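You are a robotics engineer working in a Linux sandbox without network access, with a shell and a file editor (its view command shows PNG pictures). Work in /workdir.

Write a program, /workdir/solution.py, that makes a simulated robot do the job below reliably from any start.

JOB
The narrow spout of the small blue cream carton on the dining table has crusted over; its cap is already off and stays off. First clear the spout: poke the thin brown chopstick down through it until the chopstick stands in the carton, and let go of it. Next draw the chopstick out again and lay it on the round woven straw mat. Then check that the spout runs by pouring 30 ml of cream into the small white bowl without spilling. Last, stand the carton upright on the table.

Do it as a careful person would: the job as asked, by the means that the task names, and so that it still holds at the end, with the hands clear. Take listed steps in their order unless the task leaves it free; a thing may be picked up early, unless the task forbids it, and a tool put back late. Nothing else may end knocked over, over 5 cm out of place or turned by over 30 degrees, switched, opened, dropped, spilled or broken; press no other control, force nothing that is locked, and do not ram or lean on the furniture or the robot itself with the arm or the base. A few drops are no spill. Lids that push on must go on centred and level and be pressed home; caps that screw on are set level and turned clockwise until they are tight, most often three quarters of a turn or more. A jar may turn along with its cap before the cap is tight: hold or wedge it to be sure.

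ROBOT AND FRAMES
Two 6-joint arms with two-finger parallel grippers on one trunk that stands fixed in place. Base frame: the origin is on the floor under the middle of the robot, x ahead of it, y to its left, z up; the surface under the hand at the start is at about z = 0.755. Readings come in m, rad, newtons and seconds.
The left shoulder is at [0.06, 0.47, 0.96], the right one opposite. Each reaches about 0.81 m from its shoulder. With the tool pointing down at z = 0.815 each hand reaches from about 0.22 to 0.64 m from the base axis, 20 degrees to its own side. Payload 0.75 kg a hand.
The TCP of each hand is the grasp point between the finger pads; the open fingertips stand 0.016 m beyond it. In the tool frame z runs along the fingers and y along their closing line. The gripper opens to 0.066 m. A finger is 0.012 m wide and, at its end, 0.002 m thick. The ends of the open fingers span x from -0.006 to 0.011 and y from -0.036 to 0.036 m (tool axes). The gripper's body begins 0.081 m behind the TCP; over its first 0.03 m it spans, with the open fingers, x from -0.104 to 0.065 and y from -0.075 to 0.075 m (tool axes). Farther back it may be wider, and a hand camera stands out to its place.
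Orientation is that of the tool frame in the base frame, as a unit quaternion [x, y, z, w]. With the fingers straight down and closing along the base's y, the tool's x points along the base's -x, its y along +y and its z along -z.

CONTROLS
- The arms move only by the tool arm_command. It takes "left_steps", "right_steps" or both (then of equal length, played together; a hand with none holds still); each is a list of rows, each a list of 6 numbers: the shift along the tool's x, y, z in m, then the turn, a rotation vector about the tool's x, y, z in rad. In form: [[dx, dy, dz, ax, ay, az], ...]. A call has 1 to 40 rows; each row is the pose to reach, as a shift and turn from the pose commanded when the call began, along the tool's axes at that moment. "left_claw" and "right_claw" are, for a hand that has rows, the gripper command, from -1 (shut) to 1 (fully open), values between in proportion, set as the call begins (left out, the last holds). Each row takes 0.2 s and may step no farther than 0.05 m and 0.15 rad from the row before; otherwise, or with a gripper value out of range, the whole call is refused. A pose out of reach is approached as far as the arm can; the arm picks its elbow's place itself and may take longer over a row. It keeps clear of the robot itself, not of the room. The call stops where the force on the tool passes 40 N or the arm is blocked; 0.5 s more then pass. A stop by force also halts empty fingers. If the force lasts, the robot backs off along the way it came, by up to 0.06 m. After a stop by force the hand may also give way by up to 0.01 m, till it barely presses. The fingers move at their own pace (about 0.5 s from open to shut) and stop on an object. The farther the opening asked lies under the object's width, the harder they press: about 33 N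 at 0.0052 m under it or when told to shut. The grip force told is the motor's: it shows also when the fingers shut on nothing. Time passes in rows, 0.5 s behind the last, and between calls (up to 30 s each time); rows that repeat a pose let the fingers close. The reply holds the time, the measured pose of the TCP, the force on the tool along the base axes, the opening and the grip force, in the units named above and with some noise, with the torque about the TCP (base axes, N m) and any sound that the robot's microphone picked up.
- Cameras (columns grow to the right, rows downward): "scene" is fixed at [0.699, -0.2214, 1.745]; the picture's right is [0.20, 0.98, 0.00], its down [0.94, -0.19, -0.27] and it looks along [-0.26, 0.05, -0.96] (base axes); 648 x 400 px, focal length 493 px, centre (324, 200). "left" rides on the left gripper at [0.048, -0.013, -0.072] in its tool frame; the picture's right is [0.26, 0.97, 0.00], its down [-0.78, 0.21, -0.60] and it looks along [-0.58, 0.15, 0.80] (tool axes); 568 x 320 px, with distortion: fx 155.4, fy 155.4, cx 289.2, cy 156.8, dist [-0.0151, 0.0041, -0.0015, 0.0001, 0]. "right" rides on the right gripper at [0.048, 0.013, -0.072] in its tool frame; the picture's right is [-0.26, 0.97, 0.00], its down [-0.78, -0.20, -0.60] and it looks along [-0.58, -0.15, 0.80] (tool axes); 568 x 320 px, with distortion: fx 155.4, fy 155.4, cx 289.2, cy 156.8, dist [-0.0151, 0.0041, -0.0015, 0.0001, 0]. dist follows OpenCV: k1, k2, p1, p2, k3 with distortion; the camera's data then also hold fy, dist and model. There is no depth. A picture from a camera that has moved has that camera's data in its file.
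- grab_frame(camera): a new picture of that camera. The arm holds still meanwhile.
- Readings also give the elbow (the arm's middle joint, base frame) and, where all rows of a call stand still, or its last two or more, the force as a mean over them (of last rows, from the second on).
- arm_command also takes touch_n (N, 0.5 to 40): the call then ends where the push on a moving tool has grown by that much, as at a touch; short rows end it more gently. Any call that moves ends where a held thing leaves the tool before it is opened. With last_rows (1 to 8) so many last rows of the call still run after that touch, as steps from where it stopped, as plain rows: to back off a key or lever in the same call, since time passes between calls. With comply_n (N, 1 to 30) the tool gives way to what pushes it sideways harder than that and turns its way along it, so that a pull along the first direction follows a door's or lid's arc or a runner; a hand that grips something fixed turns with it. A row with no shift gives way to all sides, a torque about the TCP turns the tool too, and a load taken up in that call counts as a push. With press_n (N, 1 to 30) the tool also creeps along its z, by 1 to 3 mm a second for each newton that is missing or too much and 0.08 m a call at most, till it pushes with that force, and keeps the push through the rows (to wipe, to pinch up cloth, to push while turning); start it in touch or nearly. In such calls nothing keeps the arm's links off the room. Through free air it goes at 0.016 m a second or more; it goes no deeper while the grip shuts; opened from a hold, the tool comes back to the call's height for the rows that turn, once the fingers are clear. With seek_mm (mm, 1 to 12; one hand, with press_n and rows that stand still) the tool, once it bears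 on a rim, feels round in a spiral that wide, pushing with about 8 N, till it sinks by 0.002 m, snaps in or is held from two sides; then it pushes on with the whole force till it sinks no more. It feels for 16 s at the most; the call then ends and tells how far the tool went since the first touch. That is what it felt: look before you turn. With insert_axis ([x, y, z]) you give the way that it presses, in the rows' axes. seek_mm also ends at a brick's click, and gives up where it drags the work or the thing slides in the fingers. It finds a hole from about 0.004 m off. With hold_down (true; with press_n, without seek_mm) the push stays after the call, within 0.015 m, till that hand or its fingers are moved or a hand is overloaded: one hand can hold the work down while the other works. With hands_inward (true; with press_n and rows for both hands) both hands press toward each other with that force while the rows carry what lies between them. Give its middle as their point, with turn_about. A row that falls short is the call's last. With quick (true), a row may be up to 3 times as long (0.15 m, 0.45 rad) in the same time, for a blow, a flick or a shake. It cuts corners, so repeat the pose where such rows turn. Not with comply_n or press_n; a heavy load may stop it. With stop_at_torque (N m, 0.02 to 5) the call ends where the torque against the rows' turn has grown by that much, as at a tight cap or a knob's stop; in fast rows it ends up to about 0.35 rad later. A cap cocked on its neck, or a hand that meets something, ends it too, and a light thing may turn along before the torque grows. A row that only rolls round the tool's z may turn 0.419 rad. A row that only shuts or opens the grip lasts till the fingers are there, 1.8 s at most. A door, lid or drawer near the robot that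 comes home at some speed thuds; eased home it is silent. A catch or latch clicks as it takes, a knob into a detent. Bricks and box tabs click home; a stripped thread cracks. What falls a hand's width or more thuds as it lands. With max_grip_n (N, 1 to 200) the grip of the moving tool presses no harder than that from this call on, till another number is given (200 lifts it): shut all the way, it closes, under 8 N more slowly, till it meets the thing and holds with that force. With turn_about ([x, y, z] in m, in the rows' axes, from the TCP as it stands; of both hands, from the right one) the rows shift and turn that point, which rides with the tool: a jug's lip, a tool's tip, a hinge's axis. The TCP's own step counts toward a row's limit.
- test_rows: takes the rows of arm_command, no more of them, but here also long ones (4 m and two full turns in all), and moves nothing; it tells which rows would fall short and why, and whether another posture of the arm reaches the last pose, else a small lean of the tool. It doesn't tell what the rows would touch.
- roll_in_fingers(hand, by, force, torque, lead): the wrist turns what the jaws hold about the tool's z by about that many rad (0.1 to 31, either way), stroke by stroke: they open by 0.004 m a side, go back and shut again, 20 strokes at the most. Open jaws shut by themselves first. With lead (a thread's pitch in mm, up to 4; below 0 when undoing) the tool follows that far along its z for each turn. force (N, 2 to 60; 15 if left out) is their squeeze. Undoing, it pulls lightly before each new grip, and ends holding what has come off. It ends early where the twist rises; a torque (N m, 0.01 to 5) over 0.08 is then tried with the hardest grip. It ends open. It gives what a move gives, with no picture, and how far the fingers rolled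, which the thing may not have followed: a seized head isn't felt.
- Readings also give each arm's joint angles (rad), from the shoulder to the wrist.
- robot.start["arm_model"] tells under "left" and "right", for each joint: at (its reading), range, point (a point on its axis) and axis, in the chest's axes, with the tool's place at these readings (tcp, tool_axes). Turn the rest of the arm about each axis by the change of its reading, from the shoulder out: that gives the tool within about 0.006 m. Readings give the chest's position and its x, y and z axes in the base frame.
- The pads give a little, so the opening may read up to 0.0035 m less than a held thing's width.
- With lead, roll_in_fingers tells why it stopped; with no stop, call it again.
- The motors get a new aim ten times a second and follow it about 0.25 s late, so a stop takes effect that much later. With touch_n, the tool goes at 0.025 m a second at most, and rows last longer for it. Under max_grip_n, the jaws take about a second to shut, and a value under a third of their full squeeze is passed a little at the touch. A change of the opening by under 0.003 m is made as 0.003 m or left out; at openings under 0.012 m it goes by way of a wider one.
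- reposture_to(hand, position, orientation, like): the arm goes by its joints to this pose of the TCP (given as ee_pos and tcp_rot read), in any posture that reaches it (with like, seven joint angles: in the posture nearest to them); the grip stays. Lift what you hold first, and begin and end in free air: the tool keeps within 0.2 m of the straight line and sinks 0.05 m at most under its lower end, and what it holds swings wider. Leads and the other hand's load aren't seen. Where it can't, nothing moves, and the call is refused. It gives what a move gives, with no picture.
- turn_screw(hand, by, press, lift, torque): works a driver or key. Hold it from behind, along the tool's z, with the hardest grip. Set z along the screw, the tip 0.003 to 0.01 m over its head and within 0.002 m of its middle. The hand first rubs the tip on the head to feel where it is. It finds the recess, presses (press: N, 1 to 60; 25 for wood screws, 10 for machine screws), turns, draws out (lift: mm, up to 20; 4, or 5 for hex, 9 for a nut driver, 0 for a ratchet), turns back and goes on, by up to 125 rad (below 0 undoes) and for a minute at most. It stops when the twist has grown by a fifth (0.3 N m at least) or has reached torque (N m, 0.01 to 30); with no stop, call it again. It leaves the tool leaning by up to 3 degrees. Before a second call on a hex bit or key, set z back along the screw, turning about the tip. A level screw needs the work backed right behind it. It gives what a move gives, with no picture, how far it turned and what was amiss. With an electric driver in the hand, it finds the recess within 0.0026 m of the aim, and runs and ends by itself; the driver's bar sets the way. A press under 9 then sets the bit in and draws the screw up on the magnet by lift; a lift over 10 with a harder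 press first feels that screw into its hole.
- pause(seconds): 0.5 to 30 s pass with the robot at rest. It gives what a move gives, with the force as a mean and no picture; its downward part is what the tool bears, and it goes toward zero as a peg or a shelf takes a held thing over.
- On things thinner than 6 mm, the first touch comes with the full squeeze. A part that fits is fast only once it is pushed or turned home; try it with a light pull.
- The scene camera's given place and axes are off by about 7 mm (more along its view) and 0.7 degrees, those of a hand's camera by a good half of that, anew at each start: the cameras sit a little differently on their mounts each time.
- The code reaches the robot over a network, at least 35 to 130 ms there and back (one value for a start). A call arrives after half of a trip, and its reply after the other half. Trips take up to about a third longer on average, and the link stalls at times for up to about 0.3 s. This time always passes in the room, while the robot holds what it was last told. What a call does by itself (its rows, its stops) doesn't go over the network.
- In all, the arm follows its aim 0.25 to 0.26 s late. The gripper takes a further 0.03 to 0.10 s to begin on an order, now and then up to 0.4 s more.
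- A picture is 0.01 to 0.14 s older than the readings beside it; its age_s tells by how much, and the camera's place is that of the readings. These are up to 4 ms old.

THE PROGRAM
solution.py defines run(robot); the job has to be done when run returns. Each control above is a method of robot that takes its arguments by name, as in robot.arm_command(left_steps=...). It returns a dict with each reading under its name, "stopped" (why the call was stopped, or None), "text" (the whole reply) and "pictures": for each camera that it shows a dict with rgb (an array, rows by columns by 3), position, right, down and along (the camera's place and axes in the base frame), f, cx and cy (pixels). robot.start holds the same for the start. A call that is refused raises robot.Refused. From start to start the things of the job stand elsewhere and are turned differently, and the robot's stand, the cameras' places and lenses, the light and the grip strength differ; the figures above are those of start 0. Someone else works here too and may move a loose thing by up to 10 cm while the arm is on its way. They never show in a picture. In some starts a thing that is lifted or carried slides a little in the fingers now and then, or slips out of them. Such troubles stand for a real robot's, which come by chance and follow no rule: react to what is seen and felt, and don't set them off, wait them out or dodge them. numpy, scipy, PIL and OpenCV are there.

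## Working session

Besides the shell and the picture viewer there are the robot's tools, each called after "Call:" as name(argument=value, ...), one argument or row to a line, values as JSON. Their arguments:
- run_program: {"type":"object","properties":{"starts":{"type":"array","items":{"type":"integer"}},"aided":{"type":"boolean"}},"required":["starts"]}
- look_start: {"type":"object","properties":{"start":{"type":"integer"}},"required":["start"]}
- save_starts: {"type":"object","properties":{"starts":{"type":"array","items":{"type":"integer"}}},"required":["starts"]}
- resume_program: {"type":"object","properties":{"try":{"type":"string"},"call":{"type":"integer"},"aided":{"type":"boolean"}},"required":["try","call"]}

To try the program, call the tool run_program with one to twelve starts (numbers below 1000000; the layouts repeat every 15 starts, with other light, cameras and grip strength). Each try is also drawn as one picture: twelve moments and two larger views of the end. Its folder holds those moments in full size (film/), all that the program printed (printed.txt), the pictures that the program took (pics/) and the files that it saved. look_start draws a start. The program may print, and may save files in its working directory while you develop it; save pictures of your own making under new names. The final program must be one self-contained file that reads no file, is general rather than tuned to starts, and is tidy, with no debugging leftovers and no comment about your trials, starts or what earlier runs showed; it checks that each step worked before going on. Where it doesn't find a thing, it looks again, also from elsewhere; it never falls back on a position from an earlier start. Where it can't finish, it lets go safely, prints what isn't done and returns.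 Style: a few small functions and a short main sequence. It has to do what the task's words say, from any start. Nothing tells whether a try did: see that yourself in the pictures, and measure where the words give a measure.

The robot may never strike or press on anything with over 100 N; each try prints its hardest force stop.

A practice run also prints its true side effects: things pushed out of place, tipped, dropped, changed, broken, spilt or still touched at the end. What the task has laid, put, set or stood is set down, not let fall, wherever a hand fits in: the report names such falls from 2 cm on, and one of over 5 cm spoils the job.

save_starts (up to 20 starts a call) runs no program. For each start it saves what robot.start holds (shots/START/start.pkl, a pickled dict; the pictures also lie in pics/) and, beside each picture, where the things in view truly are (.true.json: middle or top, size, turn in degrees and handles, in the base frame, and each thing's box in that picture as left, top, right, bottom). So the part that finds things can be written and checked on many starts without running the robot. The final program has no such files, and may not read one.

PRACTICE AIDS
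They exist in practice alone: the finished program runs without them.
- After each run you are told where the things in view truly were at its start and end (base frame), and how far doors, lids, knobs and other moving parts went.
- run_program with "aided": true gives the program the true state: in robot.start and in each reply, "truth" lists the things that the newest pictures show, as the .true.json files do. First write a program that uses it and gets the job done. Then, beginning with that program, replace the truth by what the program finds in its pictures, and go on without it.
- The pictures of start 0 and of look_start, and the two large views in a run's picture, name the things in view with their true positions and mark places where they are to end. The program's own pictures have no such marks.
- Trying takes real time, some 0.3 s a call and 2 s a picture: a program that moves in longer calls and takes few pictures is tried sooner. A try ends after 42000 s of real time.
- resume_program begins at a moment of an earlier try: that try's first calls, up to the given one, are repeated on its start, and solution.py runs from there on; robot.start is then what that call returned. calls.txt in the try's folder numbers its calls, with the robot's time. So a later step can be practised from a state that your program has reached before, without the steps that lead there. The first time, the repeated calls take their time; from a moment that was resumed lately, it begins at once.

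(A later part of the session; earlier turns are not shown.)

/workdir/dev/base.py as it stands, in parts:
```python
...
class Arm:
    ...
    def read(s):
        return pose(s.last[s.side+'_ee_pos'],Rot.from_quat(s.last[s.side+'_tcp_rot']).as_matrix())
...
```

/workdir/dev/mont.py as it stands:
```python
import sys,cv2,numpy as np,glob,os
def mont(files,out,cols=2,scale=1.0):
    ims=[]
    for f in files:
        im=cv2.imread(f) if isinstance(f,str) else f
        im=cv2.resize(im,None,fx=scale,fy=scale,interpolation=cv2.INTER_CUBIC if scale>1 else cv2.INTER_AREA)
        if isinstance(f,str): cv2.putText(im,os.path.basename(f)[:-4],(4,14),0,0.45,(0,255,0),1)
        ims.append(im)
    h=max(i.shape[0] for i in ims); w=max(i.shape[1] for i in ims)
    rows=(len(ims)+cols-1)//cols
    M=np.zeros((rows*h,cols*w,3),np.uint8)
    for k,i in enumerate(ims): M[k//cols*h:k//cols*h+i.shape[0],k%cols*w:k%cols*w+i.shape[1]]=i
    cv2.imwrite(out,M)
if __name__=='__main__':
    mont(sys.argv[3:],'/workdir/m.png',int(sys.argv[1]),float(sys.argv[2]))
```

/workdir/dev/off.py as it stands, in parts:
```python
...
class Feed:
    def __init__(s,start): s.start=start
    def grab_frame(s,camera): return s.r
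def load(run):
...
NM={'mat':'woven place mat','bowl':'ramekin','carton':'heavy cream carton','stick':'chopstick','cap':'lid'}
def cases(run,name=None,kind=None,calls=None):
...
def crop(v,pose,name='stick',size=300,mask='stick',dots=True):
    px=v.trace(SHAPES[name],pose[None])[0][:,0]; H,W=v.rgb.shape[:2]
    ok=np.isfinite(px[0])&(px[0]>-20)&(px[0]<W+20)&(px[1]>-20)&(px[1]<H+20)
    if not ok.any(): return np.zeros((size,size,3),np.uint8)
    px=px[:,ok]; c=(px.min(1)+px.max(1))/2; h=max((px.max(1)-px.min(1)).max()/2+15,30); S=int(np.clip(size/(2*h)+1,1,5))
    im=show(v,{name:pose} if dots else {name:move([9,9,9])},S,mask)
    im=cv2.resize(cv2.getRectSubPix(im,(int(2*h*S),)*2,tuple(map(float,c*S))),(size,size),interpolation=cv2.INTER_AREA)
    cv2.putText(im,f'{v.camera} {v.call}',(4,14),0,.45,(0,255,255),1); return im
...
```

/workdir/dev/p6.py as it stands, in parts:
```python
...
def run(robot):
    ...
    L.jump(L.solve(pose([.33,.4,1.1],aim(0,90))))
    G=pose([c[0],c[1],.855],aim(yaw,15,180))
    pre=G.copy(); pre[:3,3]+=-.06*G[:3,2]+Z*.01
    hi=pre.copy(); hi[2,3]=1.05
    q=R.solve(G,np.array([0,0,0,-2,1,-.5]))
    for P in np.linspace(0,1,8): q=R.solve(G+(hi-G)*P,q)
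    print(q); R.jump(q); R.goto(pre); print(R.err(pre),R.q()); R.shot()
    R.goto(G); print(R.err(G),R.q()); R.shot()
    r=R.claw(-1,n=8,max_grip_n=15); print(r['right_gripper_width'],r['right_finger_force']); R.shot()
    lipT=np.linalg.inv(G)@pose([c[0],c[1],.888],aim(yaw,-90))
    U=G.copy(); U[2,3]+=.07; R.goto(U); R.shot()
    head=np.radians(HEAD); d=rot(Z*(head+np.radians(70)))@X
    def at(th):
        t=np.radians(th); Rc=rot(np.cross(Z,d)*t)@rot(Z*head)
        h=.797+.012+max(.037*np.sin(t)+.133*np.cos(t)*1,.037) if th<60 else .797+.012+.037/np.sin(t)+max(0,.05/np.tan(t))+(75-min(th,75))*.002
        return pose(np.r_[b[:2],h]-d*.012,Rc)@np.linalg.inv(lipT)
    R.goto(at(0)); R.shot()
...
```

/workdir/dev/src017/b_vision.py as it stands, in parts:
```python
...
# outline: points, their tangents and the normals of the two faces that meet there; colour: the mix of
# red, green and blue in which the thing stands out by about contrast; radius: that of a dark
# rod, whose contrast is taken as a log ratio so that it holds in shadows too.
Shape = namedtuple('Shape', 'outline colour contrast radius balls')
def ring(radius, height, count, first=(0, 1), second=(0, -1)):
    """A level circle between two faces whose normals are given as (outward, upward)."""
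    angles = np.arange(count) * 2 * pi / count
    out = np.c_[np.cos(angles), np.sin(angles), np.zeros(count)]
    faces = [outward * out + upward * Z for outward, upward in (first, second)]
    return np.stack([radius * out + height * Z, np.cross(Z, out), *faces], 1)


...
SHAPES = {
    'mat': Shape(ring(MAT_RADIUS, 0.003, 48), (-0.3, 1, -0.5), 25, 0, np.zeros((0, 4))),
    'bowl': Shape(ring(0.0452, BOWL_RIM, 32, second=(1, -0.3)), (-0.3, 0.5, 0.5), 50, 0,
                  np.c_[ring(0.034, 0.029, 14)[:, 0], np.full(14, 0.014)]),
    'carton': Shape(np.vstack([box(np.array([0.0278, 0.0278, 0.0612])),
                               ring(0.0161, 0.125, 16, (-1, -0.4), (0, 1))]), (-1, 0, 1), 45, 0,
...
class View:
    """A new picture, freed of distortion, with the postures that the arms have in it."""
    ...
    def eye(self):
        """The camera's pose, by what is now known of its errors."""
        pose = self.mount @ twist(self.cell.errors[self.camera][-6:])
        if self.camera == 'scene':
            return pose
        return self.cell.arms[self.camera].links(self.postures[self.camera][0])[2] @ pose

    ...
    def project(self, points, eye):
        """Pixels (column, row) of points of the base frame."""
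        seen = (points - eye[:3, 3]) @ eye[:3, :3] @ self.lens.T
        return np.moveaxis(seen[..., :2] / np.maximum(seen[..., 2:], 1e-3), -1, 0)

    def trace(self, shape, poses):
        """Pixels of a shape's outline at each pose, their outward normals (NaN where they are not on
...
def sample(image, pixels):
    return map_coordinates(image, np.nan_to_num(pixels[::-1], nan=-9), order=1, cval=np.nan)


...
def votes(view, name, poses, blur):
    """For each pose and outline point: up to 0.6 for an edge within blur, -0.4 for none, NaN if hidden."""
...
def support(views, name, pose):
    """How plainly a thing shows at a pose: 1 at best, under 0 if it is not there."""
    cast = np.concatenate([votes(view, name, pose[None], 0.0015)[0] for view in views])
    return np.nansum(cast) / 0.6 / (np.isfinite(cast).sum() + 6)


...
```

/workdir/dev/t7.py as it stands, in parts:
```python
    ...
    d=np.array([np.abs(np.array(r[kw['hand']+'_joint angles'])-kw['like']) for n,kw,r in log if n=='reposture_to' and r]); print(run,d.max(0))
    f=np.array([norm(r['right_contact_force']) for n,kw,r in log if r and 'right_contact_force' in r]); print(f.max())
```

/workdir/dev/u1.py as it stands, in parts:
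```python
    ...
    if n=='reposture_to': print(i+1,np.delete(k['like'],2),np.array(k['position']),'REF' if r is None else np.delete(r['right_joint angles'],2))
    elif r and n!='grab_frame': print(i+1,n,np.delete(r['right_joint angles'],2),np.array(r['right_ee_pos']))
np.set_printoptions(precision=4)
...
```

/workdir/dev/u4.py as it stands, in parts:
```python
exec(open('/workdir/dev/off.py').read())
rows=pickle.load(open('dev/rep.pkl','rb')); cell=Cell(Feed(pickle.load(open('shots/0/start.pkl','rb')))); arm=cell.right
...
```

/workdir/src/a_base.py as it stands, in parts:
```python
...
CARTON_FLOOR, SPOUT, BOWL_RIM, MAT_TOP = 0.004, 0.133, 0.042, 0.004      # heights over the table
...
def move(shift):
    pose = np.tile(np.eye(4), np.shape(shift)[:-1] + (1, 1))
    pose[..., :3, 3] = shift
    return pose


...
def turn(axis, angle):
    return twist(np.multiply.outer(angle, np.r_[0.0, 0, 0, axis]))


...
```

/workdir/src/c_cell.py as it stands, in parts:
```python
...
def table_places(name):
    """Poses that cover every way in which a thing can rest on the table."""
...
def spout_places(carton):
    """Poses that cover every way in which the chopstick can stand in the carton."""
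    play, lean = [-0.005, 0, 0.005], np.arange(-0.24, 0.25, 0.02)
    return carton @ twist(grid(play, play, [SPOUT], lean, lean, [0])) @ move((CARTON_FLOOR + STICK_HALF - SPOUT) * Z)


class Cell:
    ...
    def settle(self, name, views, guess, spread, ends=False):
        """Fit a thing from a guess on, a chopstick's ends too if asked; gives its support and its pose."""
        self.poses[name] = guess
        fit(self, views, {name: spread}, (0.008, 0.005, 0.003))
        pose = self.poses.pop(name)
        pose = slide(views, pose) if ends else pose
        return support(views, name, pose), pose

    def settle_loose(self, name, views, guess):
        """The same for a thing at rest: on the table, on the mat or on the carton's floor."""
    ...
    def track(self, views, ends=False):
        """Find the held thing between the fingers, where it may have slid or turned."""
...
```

```bash
cd /workdir; export OMP_NUM_THREADS=1 OPENBLAS_NUM_THREADS=1; sed -n '/def travel/,/def park/p' src/c_cell.py; cat > dev/u5.py <<'E'
exec(open('/workdir/dev/off.py').read())
# accuracy of the held stick's tip relative to the spout, for variants of the localising contrast
base=contrast
def variant(k,core_on=1):
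    def contrast(image, shape, pixels, normals, scale, span):
        def at(offset): return sample(image, pixels + normals * offset) / shape.contrast
        if not shape.radius: return at(-span) - at(span)
        half = shape.radius * scale; core = np.maximum(half - span, 0)
        left, right = at(-half - span) - at(-core), at(half + span) - at(core)
        return np.where(half>.8,np.minimum((left + right) / 2, k * np.minimum(left, right)),np.nan)
    globals()['contrast']=contrast
for run in sorted(glob.glob('runs/01[67]_*')):
  for k in (1,2,4,20):
    variant(k); out=[]
    for c,cell,V in cases(run,'stick','track'):
        t=c['truth']['chopstick']; kk=c['truth'][NM['carton']]
        if not(t['centre'][2]>.93 and abs(t['tilt']-90)<4): continue
        cell.track(V,ends=True); P=cell.poses['stick']
        e=(P[:3,3]-cell.poses['carton'][:3,3]-[0,0,.0665])-np.subtract(t['centre'],kk['centre'])
        out.append('%d(%d) %4.1f %4.1f %4.1f lean %4.1f|'%(c['call'],len(V),*e*1e3,np.degrees(np.arccos(P[2,2]))-abs(t['tilt']-90)))
    print(run[5:],k,*out)
E
python dev/u5.py
```

```text
    def travel(self, arm, goal):
        """Go to a posture by the joints, straight or else by way of raised or drawn back postures."""
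        def room(postures):
            return self.clearance(arm, np.array(postures))

        self.feel()
        start = arm.ordered
        enough = min(0.04, room([start]) - 0.003, room([goal]) - 0.003)
        routes = [arm.sweep(start, goal)]
        for shares, (home, joints) in product(((0.3, 0.3), (0.6, 0.6), (0.3, 1), (1, 0.3), (1, 1)), (
                (RAISED, [0, 1, 1, 0, 0, 0]), (PARK, [0, 1, 1, 0, 0, 0]), (PARK, [1, 1, 1, 0, 0, 0]))):
            detour = [q + share * (home * arm.signs - q) * joints for q, share in zip((start, goal), shares)]
            routes.append(arm.sweep(start, *detour, goal))
        route = max(routes, key=lambda route: min(room(route), enough))
        if room(route) < min(enough, 0.005):
            raise Failure(f'the {arm.side} arm finds no free way')
        arm.play(route)
        arm.sense = np.where(arm.q > goal, -1, 1)

    def park(self, arm):
016_start0 1 116(3)  2.1 -0.2  0.0 lean  2.0| 121(2)  2.0 -1.9 -1.8 lean  2.3| 126(2)  2.4 -1.0  1.0 lean  0.6| 129(2)  1.3  2.2  0.9 lean -0.9|
016_start0 2 116(3)  2.2 -0.3  0.0 lean  2.1| 121(2)  1.8 -2.0 -1.8 lean  2.4| 126(2)  2.5 -1.6  1.0 lean  1.3| 129(2)  1.2  2.2  0.9 lean -0.9|
016_start0 4 116(3)  2.2 -0.3  0.0 lean  1.9| 121(2)  1.9 -1.9 -1.8 lean  2.2| 126(2)  2.5 -1.6  1.0 lean  1.3| 129(2)  1.2  2.2  0.9 lean -0.9|
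016_start0 20 116(3)  2.1 -0.4  0.1 lean  1.9| 121(2)  1.9 -1.9 -1.8 lean  2.2| 126(2)  2.5 -1.6  1.0 lean  1.4| 129(2)  1.2  2.2  0.9 lean -0.9|
016_start13 1 108(3) -0.7 -2.7  1.1 lean  0.3| 122(3)  0.4 -1.4  1.2 lean  0.3| 126(2) -1.1  2.0 -0.5 lean  0.4| 129(2) -0.7 -3.6  0.6 lean  0.3|
016_start13 2 108(3) -0.7 -2.5  1.1 lean  0.3| 122(3)  0.6 -1.9  1.2 lean  0.2| 126(2) -1.0  2.0 -0.5 lean  0.3| 129(2) -0.6 -3.5  2.6 lean  0.4|
016_start13 4 108(3) -0.6 -2.4  1.1 lean  0.4| 122(3)  0.6 -1.9  1.2 lean  0.2| 126(2) -1.0  2.0 -0.5 lean  0.4| 129(2) -0.6 -3.5  2.6 lean  0.5|
016_start13 20 108(3) -0.6 -2.4  1.1 lean  0.4| 122(3)  0.5 -1.8  1.2 lean  0.2| 126(2) -1.0  2.0 -0.5 lean  0.4| 129(2) -0.6 -3.5  2.6 lean  0.5|
016_start2 1 109(2)  0.8  0.1  1.5 lean  0.4| 114(2)  0.6 -0.1 -0.3 lean -0.5| 119(2)  1.5  0.8  1.8 lean  0.3|
016_start2 2 109(2)  0.8  0.4  1.5 lean  0.4| 114(2)  0.5  0.4 -0.3 lean -0.7| 119(2)  1.8  0.1  1.8 lean  0.3|
016_start2 4 109(2)  0.8  0.4  1.5 lean  0.4| 114(2)  0.5  0.4 -0.3 lean -0.7| 119(2)  1.8  0.1  1.8 lean  0.3|
016_start2 20 109(2)  0.8  0.4  1.5 lean  0.4| 114(2)  0.5  0.4 -0.3 lean -0.7| 119(2)  1.8  0.1  1.8 lean  0.3|
016_start7 1 105(3)  0.4  0.7  0.0 lean  1.1| 117(3) -0.5  1.3  0.4 lean  2.6| 129(3)  0.0  1.4  1.0 lean  1.6| 134(2) -0.3  0.6  0.1 lean  0.4| 137(2) -0.4  1.1  2.2 lean  0.3|
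016_start7 2 105(3)  0.5  0.4  0.1 lean  1.1| 117(3) -0.5  1.3  0.4 lean  2.6| 129(3)  0.0  1.4 -1.0 lean  1.5| 134(2) -0.4  0.2  0.1 lean  0.3| 137(2) -0.4  0.8  2.2 lean  0.3|
016_start7 4 105(3)  0.5  0.4  0.1 lean  1.1| 117(3) -0.5  1.3  0.3 lean  2.6| 129(3)  0.0  1.4 -1.0 lean  1.5| 134(2) -0.4  0.2  0.1 lean  0.3| 137(2) -0.4  0.8  2.2 lean  0.3|
016_start7 20 105(3)  0.5  0.4  0.1 lean  1.1| 117(3) -0.5  1.3  0.3 lean  2.6| 129(3)  0.0  1.4 -1.0 lean  1.5| 134(2) -0.4  0.2  0.1 lean  0.4| 137(2) -0.4  0.8  2.2 lean  0.3|
017_start0 1 131(3)  1.8 -0.4  2.2 lean  0.4| 137(2)  0.8 -2.2  2.5 lean  0.7| 141(2)  1.1 -2.4  2.1 lean  0.9| 147(2)  1.9 -1.5  2.3 lean  0.4|
017_start0 2 131(3)  1.7 -0.2  2.2 lean  0.6| 137(2)  0.6 -1.4  2.5 lean  0.3| 141(2)  0.8 -1.3  2.1 lean  0.3| 147(2)  1.8 -1.3  2.3 lean  0.5|
017_start0 4 131(3)  1.7 -0.2  2.2 lean  0.6| 137(2)  0.6 -1.2  2.5 lean  0.1| 141(2)  1.0 -2.2  2.1 lean  1.0| 147(2)  1.8 -1.3  2.3 lean  0.5|
017_start0 20 131(3)  1.7 -0.2  2.2 lean  0.6| 137(2)  0.6 -1.2  2.5 lean  0.1| 141(2)  0.9 -1.7  2.1 lean  0.4| 147(2)  1.8 -1.3  2.3 lean  0.5|
017_start13 1 131(3) -0.1 -0.5  2.7 lean  1.0| 136(2) -0.5  0.9  1.8 lean  0.2| 140(2) -0.5 -1.3  3.1 lean  0.0|
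017_start13 2 131(3) -0.1 -0.4  2.7 lean  1.0| 136(2) -0.4  1.2  1.8 lean  0.1| 140(2) -0.4 -1.2  3.1 lean  0.1|
017_start13 4 131(3) -0.1 -0.4  2.7 lean  1.0| 136(2) -0.4  1.2  1.8 lean  0.1| 140(2) -0.4 -1.2  3.1 lean  0.1|
017_start13 20 131(3) -0.1 -0.4  2.7 lean  1.0| 136(2) -0.4  1.2  1.8 lean  0.1| 140(2) -0.4 -1.2  3.1 lean  0.1|
017_start3 1 157(3)  0.0 -1.4  0.0 lean  2.2| 163(2) -0.4 -1.7 -1.9 lean -0.6| 168(2)  0.3 -1.0 -2.0 lean  0.4|
017_start3 2 157(3) -0.1 -1.5  0.0 lean  2.0| 163(2) -0.4 -1.8 -1.9 lean -0.8| 168(2)  0.4 -1.2 -2.0 lean  0.5|
017_start3 4 157(3) -0.1 -1.3 -0.5 lean  1.9| 163(2) -0.5 -2.0 -1.9 lean -0.7| 168(2)  0.4 -1.2 -2.0 lean  0.5|
017_start3 20 157(3) -0.0 -1.3 -0.5 lean  1.9| 163(2) -0.5 -2.0 -1.9 lean -0.7| 168(2)  0.4 -1.2 -2.0 lean  0.5|
017_start8 1 132(3)  0.2  1.1  0.6 lean  1.8| 137(2)  0.3  1.6  3.7 lean  0.3| 142(2) -0.2  2.1  1.6 lean  0.2|
017_start8 2 132(3)  0.2  1.2  0.6 lean  1.7| 137(2)  0.3  1.7  3.7 lean  0.2| 142(2) -0.3  2.0  3.6 lean  0.1|
017_start8 4 132(3)  0.2  1.2  0.6 lean  1.7| 137(2)  0.3  1.7  3.7 lean  0.2| 142(2) -0.3  2.0  3.6 lean  0.1|
017_start8 20 132(3)  0.2  1.2  0.6 lean  1.7| 137(2)  0.3  1.7  3.7 lean  0.2| 142(2) -0.3  2.0  3.6 lean  0.1|
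```

```bash
cd /workdir; export OMP_NUM_THREADS=1 OPENBLAS_NUM_THREADS=1; cat > dev/u6.py <<'E'
exec(open('/workdir/dev/off.py').read())
exec(open('/workdir/dev/u5.py').read().split('for run in')[0].split('\n',1)[1]); variant(2)
def anchor(cell,V,spread):
    C=cell.poses['carton']; out=[]
    for v in V:
        s,P=cell.settle('carton',[v],C,np.array(spread)); cell.poses['carton']=C
        out.append(((P@[0,0,SPOUT,1]-C@[0,0,SPOUT,1])[:3]*1e3).round(1))
        v.mount=v.mount@inv(v.eye())@C@inv(P)@v.eye()
    return out
for run in sorted(glob.glob('runs/01[67]_*')):
  for mode in ('plain','left','anch','anchL','anchR'):
    out=[]
    for c,cell,V in cases(run,'stick','track'):
        t=c['truth']['chopstick']; kk=c['truth'][NM['carton']]
        if not(t['centre'][2]>.93 and abs(t['tilt']-90)<4) or len(V)<3: continue
        a=''
        if 'anch' in mode: a=anchor(cell,V,[.003]*3+[.01*(mode=='anchR')]*3)
        if mode in('left','anchL'): V=V[:2]
        cell.track(V,ends=True); P=cell.poses['stick']
        e=(P[:3,3]-cell.poses['carton'][:3,3]-[0,0,.0665])-np.subtract(t['centre'],kk['centre'])
        h=cell.hold
        out.append('%d %4.1f %4.1f  hold y %4.1f %4.1f %s|'%(c['call'],*e[:2]*1e3,h[1,3]*1e3,np.degrees(h[1,2]),a if mode=='anch' else ''))
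    print(run[5:],'%6s'%mode,*out)
E
python dev/u6.py | sed 's/array//g' | cut -c1-230
```

```text
016_start0  plain 116  2.2 -0.3  hold y  2.0 -1.5 |
016_start0   left 116  1.6  1.6  hold y  3.8 -1.0 |
016_start0   anch 116  1.8 -0.1  hold y  2.2 -1.5 [([ 0.3, -0. , -2.3]), ([ 0.5, -1.2, -3.7]), ([ 0.3, -0.2, -1.1])]|
016_start0  anchL 116  1.3  1.6  hold y  3.8 -1.1 |
016_start0  anchR 116 -1.7  5.8  hold y  8.0  0.2 |
016_start13  plain 108 -0.7 -2.5  hold y  1.9  0.2 | 122  0.6 -1.9  hold y  0.7 -0.2 |
016_start13   left 108 -0.7 -2.5  hold y  1.9  0.2 | 122  0.6 -1.9  hold y  0.7 -0.2 |
016_start13   anch 108 -1.6  0.5  hold y  5.0  0.1 [([-1.3, -1. , -0.1]), ([ 0.9, -3.5, -1.2]), ([0., 0., 0.])]| 122  0.5  0.2  hold y  2.8 -0.3 [([ 0.3, -2.4, -1.5]), ([-0.3,  0.6, -0.7]), ([0., 0., 0.])]|
016_start13  anchL 108 -1.6  0.5  hold y  5.0  0.1 | 122  0.5  0.2  hold y  2.8 -0.3 |
016_start13  anchR 108 -0.2 -0.0  hold y  4.1  0.3 | 122  3.0 -4.8  hold y -2.7 -2.2 |
016_start2  plain
016_start2   left
016_start2   anch
016_start2  anchL
016_start2  anchR
016_start7  plain 105  0.5  0.4  hold y -0.3  0.6 | 117 -0.5  1.3  hold y  0.8  0.1 | 129  0.0  1.4  hold y -0.1  0.2 |
016_start7   left 105  1.1 -1.4  hold y -1.6  0.2 | 117 -0.7  1.6  hold y  1.0  0.1 | 129  0.0  1.4  hold y -0.1  0.3 |
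016_start7   anch 105  0.7  1.8  hold y  0.9  0.4 [([ 0.4, -3.2, -1.2]), ([ 0.5, -3.6, -0.2]), ([ 0.3,  0.1, -0.1])]| 117 -0.3  2.4  hold y  1.9  0.1 [([ 0.3, -2.1, -1.2]), ([ 0.8, -4.3, -1.9]), ([ 0.3,  0.3, -0.1])]| 129  0.1  2.
016_start7  anchL 105  0.5  2.2  hold y  1.2  0.5 | 117 -1.2  3.8  hold y  3.0  0.1 | 129 -0.6  3.9  hold y  2.4  0.3 |
016_start7  anchR 105  1.7 -0.9  hold y -0.9  0.2 | 117  0.8 -0.1  hold y -0.2 -0.4 | 129  1.3  0.5  hold y -1.0 -0.4 |
017_start0  plain 131  1.7 -0.2  hold y -1.5 -1.4 |
017_start0   left 131  1.4  0.8  hold y -0.5 -0.9 |
017_start0   anch 131  1.1  0.2  hold y -1.1 -1.3 [([ 0.5, -0.3, -0.7]), ([ 0.7, -1.5, -2.1]), ([-0.7, -0. , -0.8])]|
017_start0  anchL 131  0.8  1.2  hold y -0.1 -0.8 |
017_start0  anchR 131 -2.0  5.3  hold y  4.0  0.1 |
017_start13  plain 131 -0.1 -0.4  hold y  2.1 -0.0 |
017_start13   left 131 -0.1 -0.4  hold y  2.1 -0.0 |
017_start13   anch 131 -1.5  1.0  hold y  4.1 -0.0 [([ 0.7, -0.7, -0.3]), ([ 1.7, -3.4, -1.1]), ([-0.9,  0.2, -0.1])]|
017_start13  anchL 131 -1.5  1.0  hold y  4.1 -0.0 |
017_start13  anchR 131  0.4  0.1  hold y  2.2  0.1 |
017_start3  plain 157 -0.1 -1.5  hold y  1.9  0.0 |
017_start3   left 157 -0.7 -0.6  hold y  2.2  0.3 |
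017_start3   anch 157  0.0 -0.7  hold y  1.5 -0.2 [([-0.2, -0.6, -0.7]), ([-0.2,  2.4, -0. ]), ([-0.4, -0.9, -1.5])]|
017_start3  anchL 157 -0.9  0.5  hold y  2.2  0.3 |
017_start3  anchR 157  0.8 -1.5  hold y  1.1 -0.4 |
017_start8  plain 132  0.2  1.2  hold y  2.0 -0.2 |
017_start8   left 132  0.1  1.3  hold y  2.1 -0.3 |
017_start8   anch 132 -0.2  1.5  hold y  2.3 -0.2 [([ 1. , -0.7, -0.3]), ([-0.4,  1.5,  0.2]), ([ 0.3, -1.4, -1. ])]|
017_start8  anchL 132  0.2  0.9  hold y  1.7 -0.3 |
017_start8  anchR 132 -0.6  0.8  hold y  1.6 -0.3 |
```

```bash
cd /workdir; export OMP_NUM_THREADS=1 OPENBLAS_NUM_THREADS=1; cat > dev/u7.py <<'E'
exec(open('/workdir/dev/off.py').read())
ims=[]
for run,call in (('016_start0',116),('016_start7',117),('017_start13',131),('017_start3',157)):
  for c,cell,V in cases('runs/'+run,'stick','track',(call,)):
    cell.track(V,ends=True)
    for v in V[:2]:
        S=6; im=cv2.resize(np.clip(v.rgb[:,:,::-1],0,255).astype(np.uint8),None,fx=S,fy=S,interpolation=cv2.INTER_CUBIC)
        for n in ('carton','stick'):
            px,nr,sc=v.trace(SHAPES[n],cell.poses[n][None])
            for p,w in zip(px[:,0].T,nr[0,0]):
                if np.isfinite(w): cv2.circle(im,tuple((((p+.5)*S-.5)*16).astype(int)),30,(0,255,0),-1,cv2.LINE_AA,4)
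        p=v.project((cell.poses['carton']@[0,0,SPOUT-.02,1])[:3],v.eye())
        im=cv2.getRectSubPix(im,(400,600),tuple(map(float,p*S)))[::-1,::-1].copy(); cv2.putText(im,f'{run} {v.call}',(4,14),0,.45,(0,255,255),1); ims.append(im)
mont(ims,'m.png',4)
E
python dev/u7.py
```

```text
(no output)
```

View /workdir/m.png

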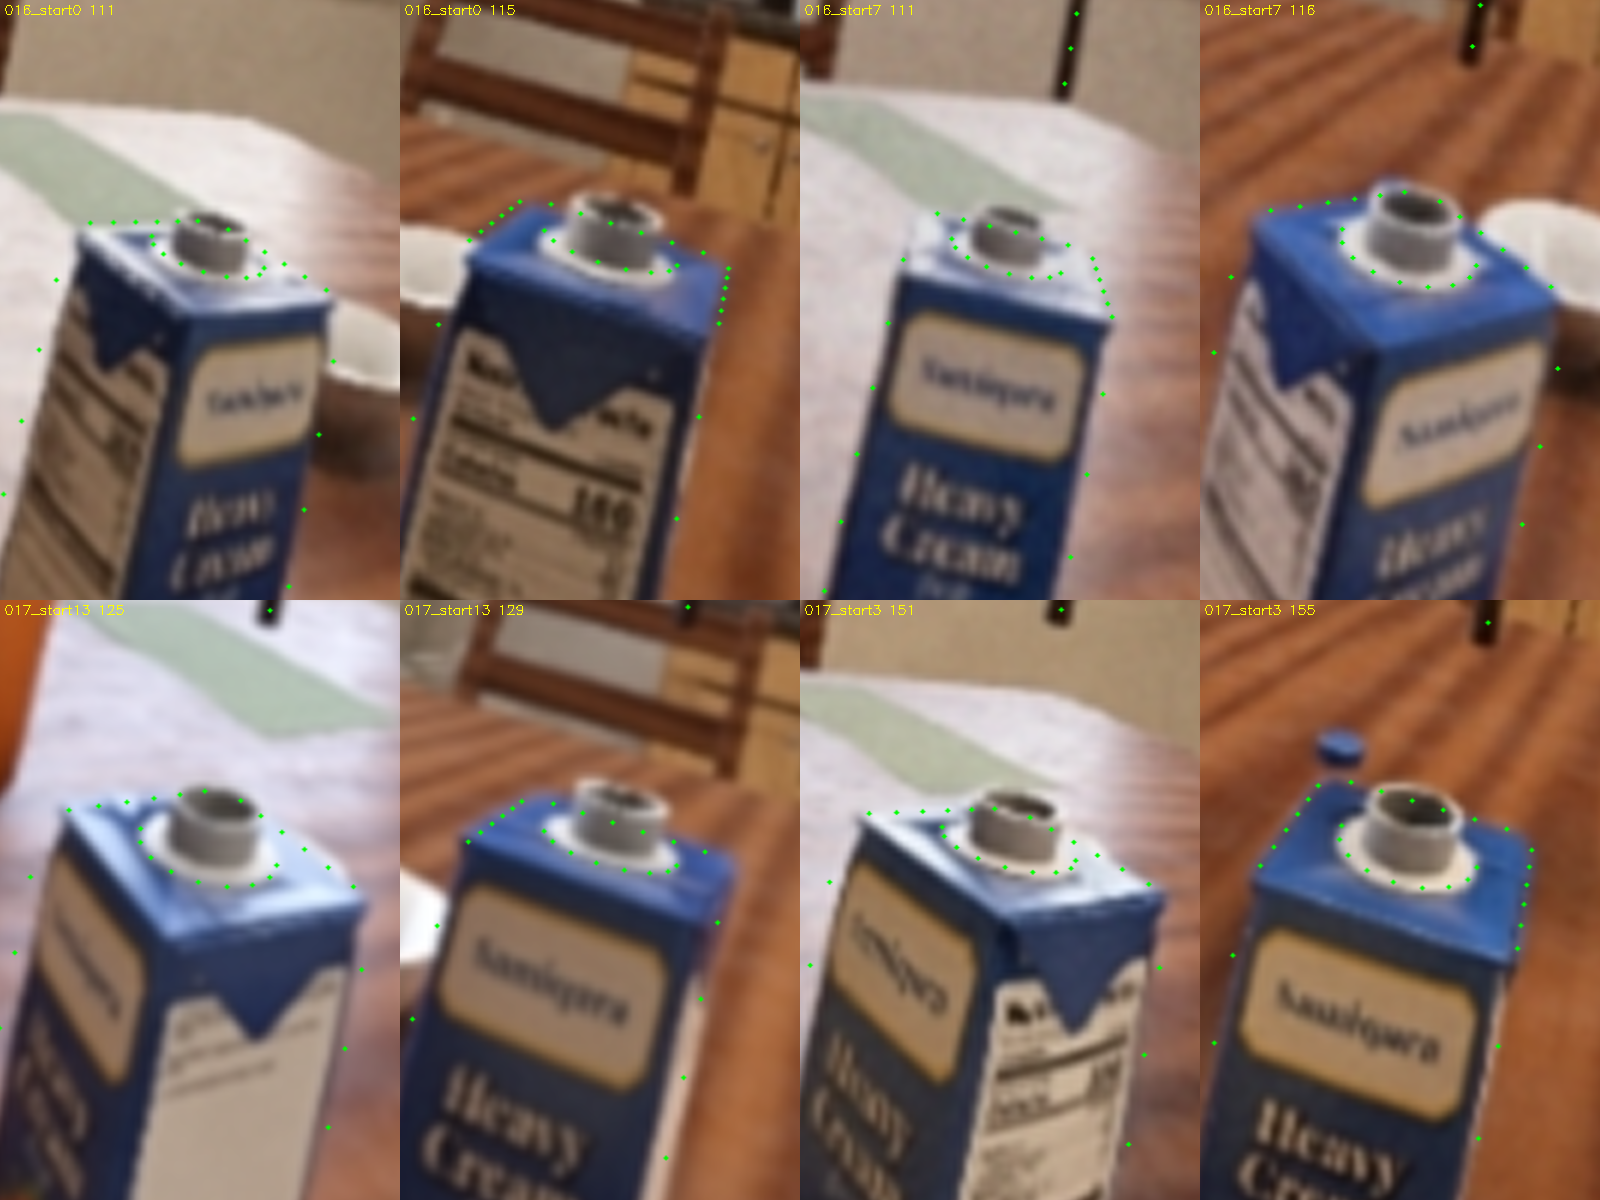

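```bash
cd /workdir; export OMP_NUM_THREADS=1 OPENBLAS_NUM_THREADS=1; cat > dev/u8.py <<'E'
exec(open('/workdir/dev/off.py').read())
exec(open('/workdir/dev/u5.py').read().split('for run in')[0].split('\n',1)[1]); variant(2)
st,log,C=pickle.load(open('runs/017_start0/log.pkl','rb'))
for i in range(131,156):
    n,k,r=log[i]
    if n!='grab_frame': print(i+1,n,np.array(r['right_contact_force']),np.array(r['right_wrist_torque']),r['right_ee_pos'],r['right_gripper_width'])
_t=View.tinted
def tinted(v,name,colour=None):
    if name!='spout': return _t(v,name,colour)
    return _t(v,'carton',SHAPES['spout'].colour)
View.tinted=tinted
ims=[]
for run in sorted(glob.glob('runs/01[67]_*')):
  for mode in ('hole','both'):
    o=[ring(.0082,SPOUT,24)]+([ring(0.0161, 0.125, 16, (-1, -0.4), (0, 1))] if mode=='both' else [])
    SHAPES['spout']=Shape(np.vstack(o),(-.33,-.33,-.33),40,0,None)
    out=[]
    for c,cell,V in cases(run,'stick','track'):
        t=c['truth']['chopstick']; kk=c['truth'][NM['carton']]
        if not(t['centre'][2]>.93 and abs(t['tilt']-90)<4) or len(V)<3: continue
        V=V[:2]; s,S=cell.settle('spout',V,cell.poses['carton'],np.array([.003]*3+[0]*3))
        cell.track(V,ends=True); P=cell.poses['stick']
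        e=(P[:3,3]-S[:3,3]-[0,0,.0665])-np.subtract(t['centre'],kk['centre'])
        out.append('%d %4.1f %4.1f s %.2f %s|'%(c['call'],*e[:2]*1e3,s,((S-cell.poses['carton'])[:3,3]*1e3).round(1)))
        if mode=='both':
          for v in V:
            K=10; im=cv2.resize(np.clip(v.rgb[:,:,::-1],0,255).astype(np.uint8),None,fx=K,fy=K,interpolation=cv2.INTER_CUBIC)
            px,nr,sc=v.trace(SHAPES['spout'],S[None])
            for p,w in zip(px[:,0].T,nr[0,0]):
                if np.isfinite(w): cv2.circle(im,tuple((((p+.5)*K-.5)*16).astype(int)),20,(0,255,0),-1,cv2.LINE_AA,4)
            p=v.project((S@[0,0,SPOUT,1])[:3],v.eye())
            im=cv2.getRectSubPix(im,(260,220),tuple(map(float,p*K)))[::-1,::-1].copy(); cv2.putText(im,f'{run[5:]} {v.call}',(4,14),0,.45,(0,255,255),1); ims.append(im)
    print(run[5:],'%6s'%mode,*out)
mont(ims,'m.png',5)
E
python dev/u8.py | cut -c1-230
```

```text
132 arm_command [4.5 1.9 6.3] [0.03 0.34 0.29] [0.5176, -0.1776, 1.1014] 0.0047
133 arm_command [3.7 1.7 6.2] [0.09 0.37 0.29] [0.5161, -0.1781, 1.0976] 0.0047
134 arm_command [11.9 12.  -1.7] [0.07 0.37 0.34] [0.5157, -0.1777, 1.0982] 0.0047
135 pause [ 9.7 11.2 -3.2] [0.   0.13 0.08] [0.5156, -0.1778, 1.0983] 0.0047
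138 arm_command [-3.3 -1.2 -8.4] [-0.07 -0.31 -0.31] [0.5162, -0.1787, 1.0985] 0.0047
139 pause [-2.5 -0.2 -9. ] [-0.11 -0.26 -0.26] [0.5163, -0.1788, 1.0992] 0.0047
142 arm_command [ 2.9  2.8 15. ] [-0.02  0.21  0.35] [0.517, -0.1808, 1.0813] 0.0047
143 arm_command [ 4.1  5.2 19.4] [ 0.02 -0.4  -0.35] [0.516, -0.1799, 1.0763] 0.0047
144 arm_command [ 0.6 -0.4 19.5] [-0.1  -0.72 -0.28] [0.516, -0.1777, 1.0667] 0.0051
145 pause [-0.3 -1.2 19.8] [-0.07 -0.67 -0.28] [0.5159, -0.1776, 1.0654] 0.0043
148 arm_command [ 5.2  4.9 22.2] [0.1  0.23 0.19] [0.5163, -0.1794, 0.9659] 0.0047
149 arm_command [ 5.2  3.6 21.7] [0.27 0.23 0.18] [0.5162, -0.1791, 0.9646] 0.0047
150 arm_command [ 4.5  5.7 21.7] [0.26 0.2  0.16] [0.5169, -0.1795, 0.9579] 0.0047
151 arm_command [2.  3.3 4.1] [-0.02 -0.12  0.04] [0.5147, -0.187, 0.9266] 0.0659
152 arm_command [ 8.5 11.  -9. ] [-0.05  0.36  0.34] [0.4563, -0.1784, 0.9563] 0.0659
153 pause [ 9.3  9.3 -7.9] [-0.06  0.37  0.34] [0.4559, -0.1788, 0.9567] 0.0659
154 pause [ 7.   7.8 -7. ] [-0.03  0.35  0.31] [0.4557, -0.1788, 0.9567] 0.0659
016_start0   hole 116  0.3  3.9 s 0.28 [ 1.3 -2.3 -0.7]|
016_start0   both 116  0.3  3.2 s 0.20 [ 1.3 -1.6 -0.9]|
016_start13   hole 108 -9.8  8.5 s 0.36 [  9.2 -10.9  -5.4]| 122  0.5 -0.1 s 0.81 [ 0.1 -1.8  0.5]|
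016_start13   both 108 -1.2  0.7 s 0.27 [ 0.6 -3.2  0.1]| 122  1.1 -1.3 s 0.72 [-0.5 -0.6  0.7]|
016_start2   hole
016_start2   both
016_start7   hole 105 -0.3  0.1 s 0.22 [ 1.4 -1.5  1.1]| 117 -1.5  2.3 s 0.65 [ 0.8 -0.7  1.1]| 129 -0.8  1.8 s 0.62 [ 0.8 -0.4  1.3]|
016_start7   both 105 -0.1  0.2 s 0.11 [ 1.2 -1.6  1. ]| 117 -0.5  0.9 s 0.53 [-0.1  0.7  1.2]| 129  0.0  0.6 s 0.53 [0.  0.8 1.3]|
017_start0   hole 131 -0.4  1.9 s 0.30 [ 1.7 -1.1  0.7]|
017_start0   both 131 -0.3  1.8 s 0.23 [ 1.7 -1.   0.6]|
017_start13   hole 131 -0.1  0.5 s 0.43 [ 0.1 -0.9  2.2]|
017_start13   both 131 -0.3  0.4 s 0.37 [ 0.2 -0.9  1.9]|
017_start3   hole 157 -0.8 -0.1 s 0.75 [ 0.1 -0.5  0.8]|
017_start3   both 157 -0.7 -0.3 s 0.65 [ 0.  -0.3  0.6]|
017_start8   hole 132  0.1  1.2 s 0.66 [-0.   0.1  1.2]|
017_start8   both 132  0.3  0.9 s 0.61 [-0.2  0.4  1. ]|
```

View /workdir/m.png

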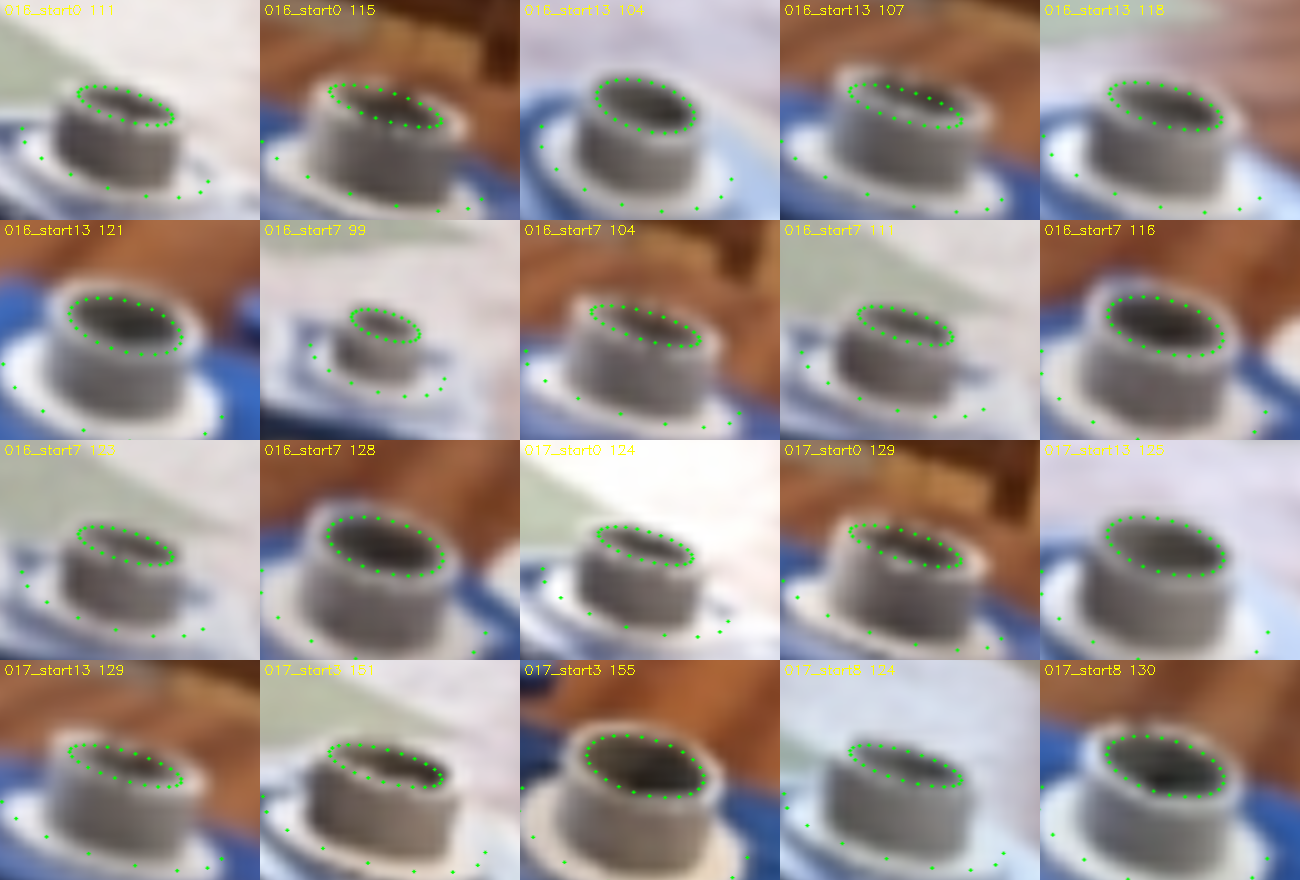

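```bash
cd /workdir; export OMP_NUM_THREADS=1 OPENBLAS_NUM_THREADS=1; cat > dev/u9.py <<'E'
exec(open('/workdir/dev/off.py').read())
for c,cell,V in cases('runs/017_start0','stick','locate',(199,)):
    T=move([.6515,-.2985,.758])@turn(Z,radians(46))@turn(X,pi/2)
    s,P=cell.settle_loose('stick',V,T); print(s,P[:3,3],[ (v.camera,v.call,round(support([v],'stick',P),2)) for v in V])
    mont([crop(v,P,dots=False,size=300,mask=None) for v in V if np.isfinite(votes(v,'stick',P[None],.002)).sum()>3],'m.png',5)
    v=[v for v in V if v.camera=='scene'][0]; px,nr,sc=v.trace(SHAPES['stick'],P[None])
    for k in (2,8,14,20):
        print(np.array([sample(v.rgb[:,:,ch],px[:,0,k,None]+nr[:,0,k,None]*np.arange(-5,6)) for ch in range(3)]).round(0))
    for blur in (.0015,.003): print(blur,[round(np.nansum(votes(v,'stick',P[None],blur)),1) for v in V])
    pl=table_places('stick'); tot=sum(np.nansum(votes(v,'stick',pl,.003),1) for v in V); o=np.argsort(-tot)[:8]; print(tot[o],pl[o,:2,3])
E
python dev/u9.py | cut -c1-330
```

```text
0.7193791267803177 [ 0.65 -0.3   0.76] [('left', 155, np.float64(-0.5)), ('right', 156, np.float64(0.0)), ('scene', 157, np.float64(0.78)), ('right', 162, np.float64(0.0)), ('scene', 163, np.float64(0.78)), ('right', 168, np.float64(0.45)), ('scene', 169, np.float64(0.78)), ('right', 173, np.float64(0.51)), ('scene', 174, np.flo
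[[206. 201. 196. 172. 124. 106. 132. 187. 209. 207. 202.]
 [185. 182. 177. 152. 103.  85. 111. 167. 190. 187. 181.]
 [174. 171. 167. 143.  95.  77. 102. 157. 180. 177. 170.]]
[[203. 198. 194. 171. 127. 108. 117. 158. 180. 189. 195.]
 [182. 177. 172. 149. 104.  83.  91. 130. 151. 160. 167.]
 [171. 166. 161. 138.  93.  73.  80. 118. 136. 144. 149.]]
[[176. 174. 173. 153. 113. 102. 119. 156. 172. 166. 163.]
 [148. 148. 147. 128.  90.  80.  97. 133. 147. 139. 134.]
 [135. 134. 135. 118.  81.  71.  87. 122. 133. 124. 119.]]
[[144. 143. 141. 122.  98.  94. 101. 125. 138. 142. 146.]
 [110. 109. 109.  93.  72.  69.  76.  96. 106. 108. 110.]
 [ 96.  96.  97.  83.  64.  61.  66.  86.  94.  94.  95.]]
0.0015 [np.float32(-7.5), np.float32(0.0), np.float32(13.1), np.float32(0.0), np.float32(13.1), np.float32(7.4), np.float32(13.0), np.float32(6.1), np.float32(13.2), np.float32(0.7), np.float32(13.0), np.float32(6.3), np.float32(13.1), np.float32(2.2), np.float32(11.0)]
0.003 [np.float32(-7.5), np.float32(0.0), np.float32(13.1), np.float32(0.0), np.float32(13.1), np.float32(7.4), np.float32(13.0), np.float32(6.1), np.float32(13.2), np.float32(0.7), np.float32(13.0), np.float32(6.3), np.float32(13.1), np.float32(2.2), np.float32(11.0)]
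[97.06 86.99 67.4  59.42 52.55 49.25 45.86 41.08] [[ 0.66 -0.3 ]
 [ 0.63 -0.28]
 [ 0.6  -0.25]
 [ 0.69 -0.33]
 [ 0.66 -0.3 ]
 [ 0.63 -0.28]
 [ 0.57 -0.22]
 [ 0.63 -0.27]]
```

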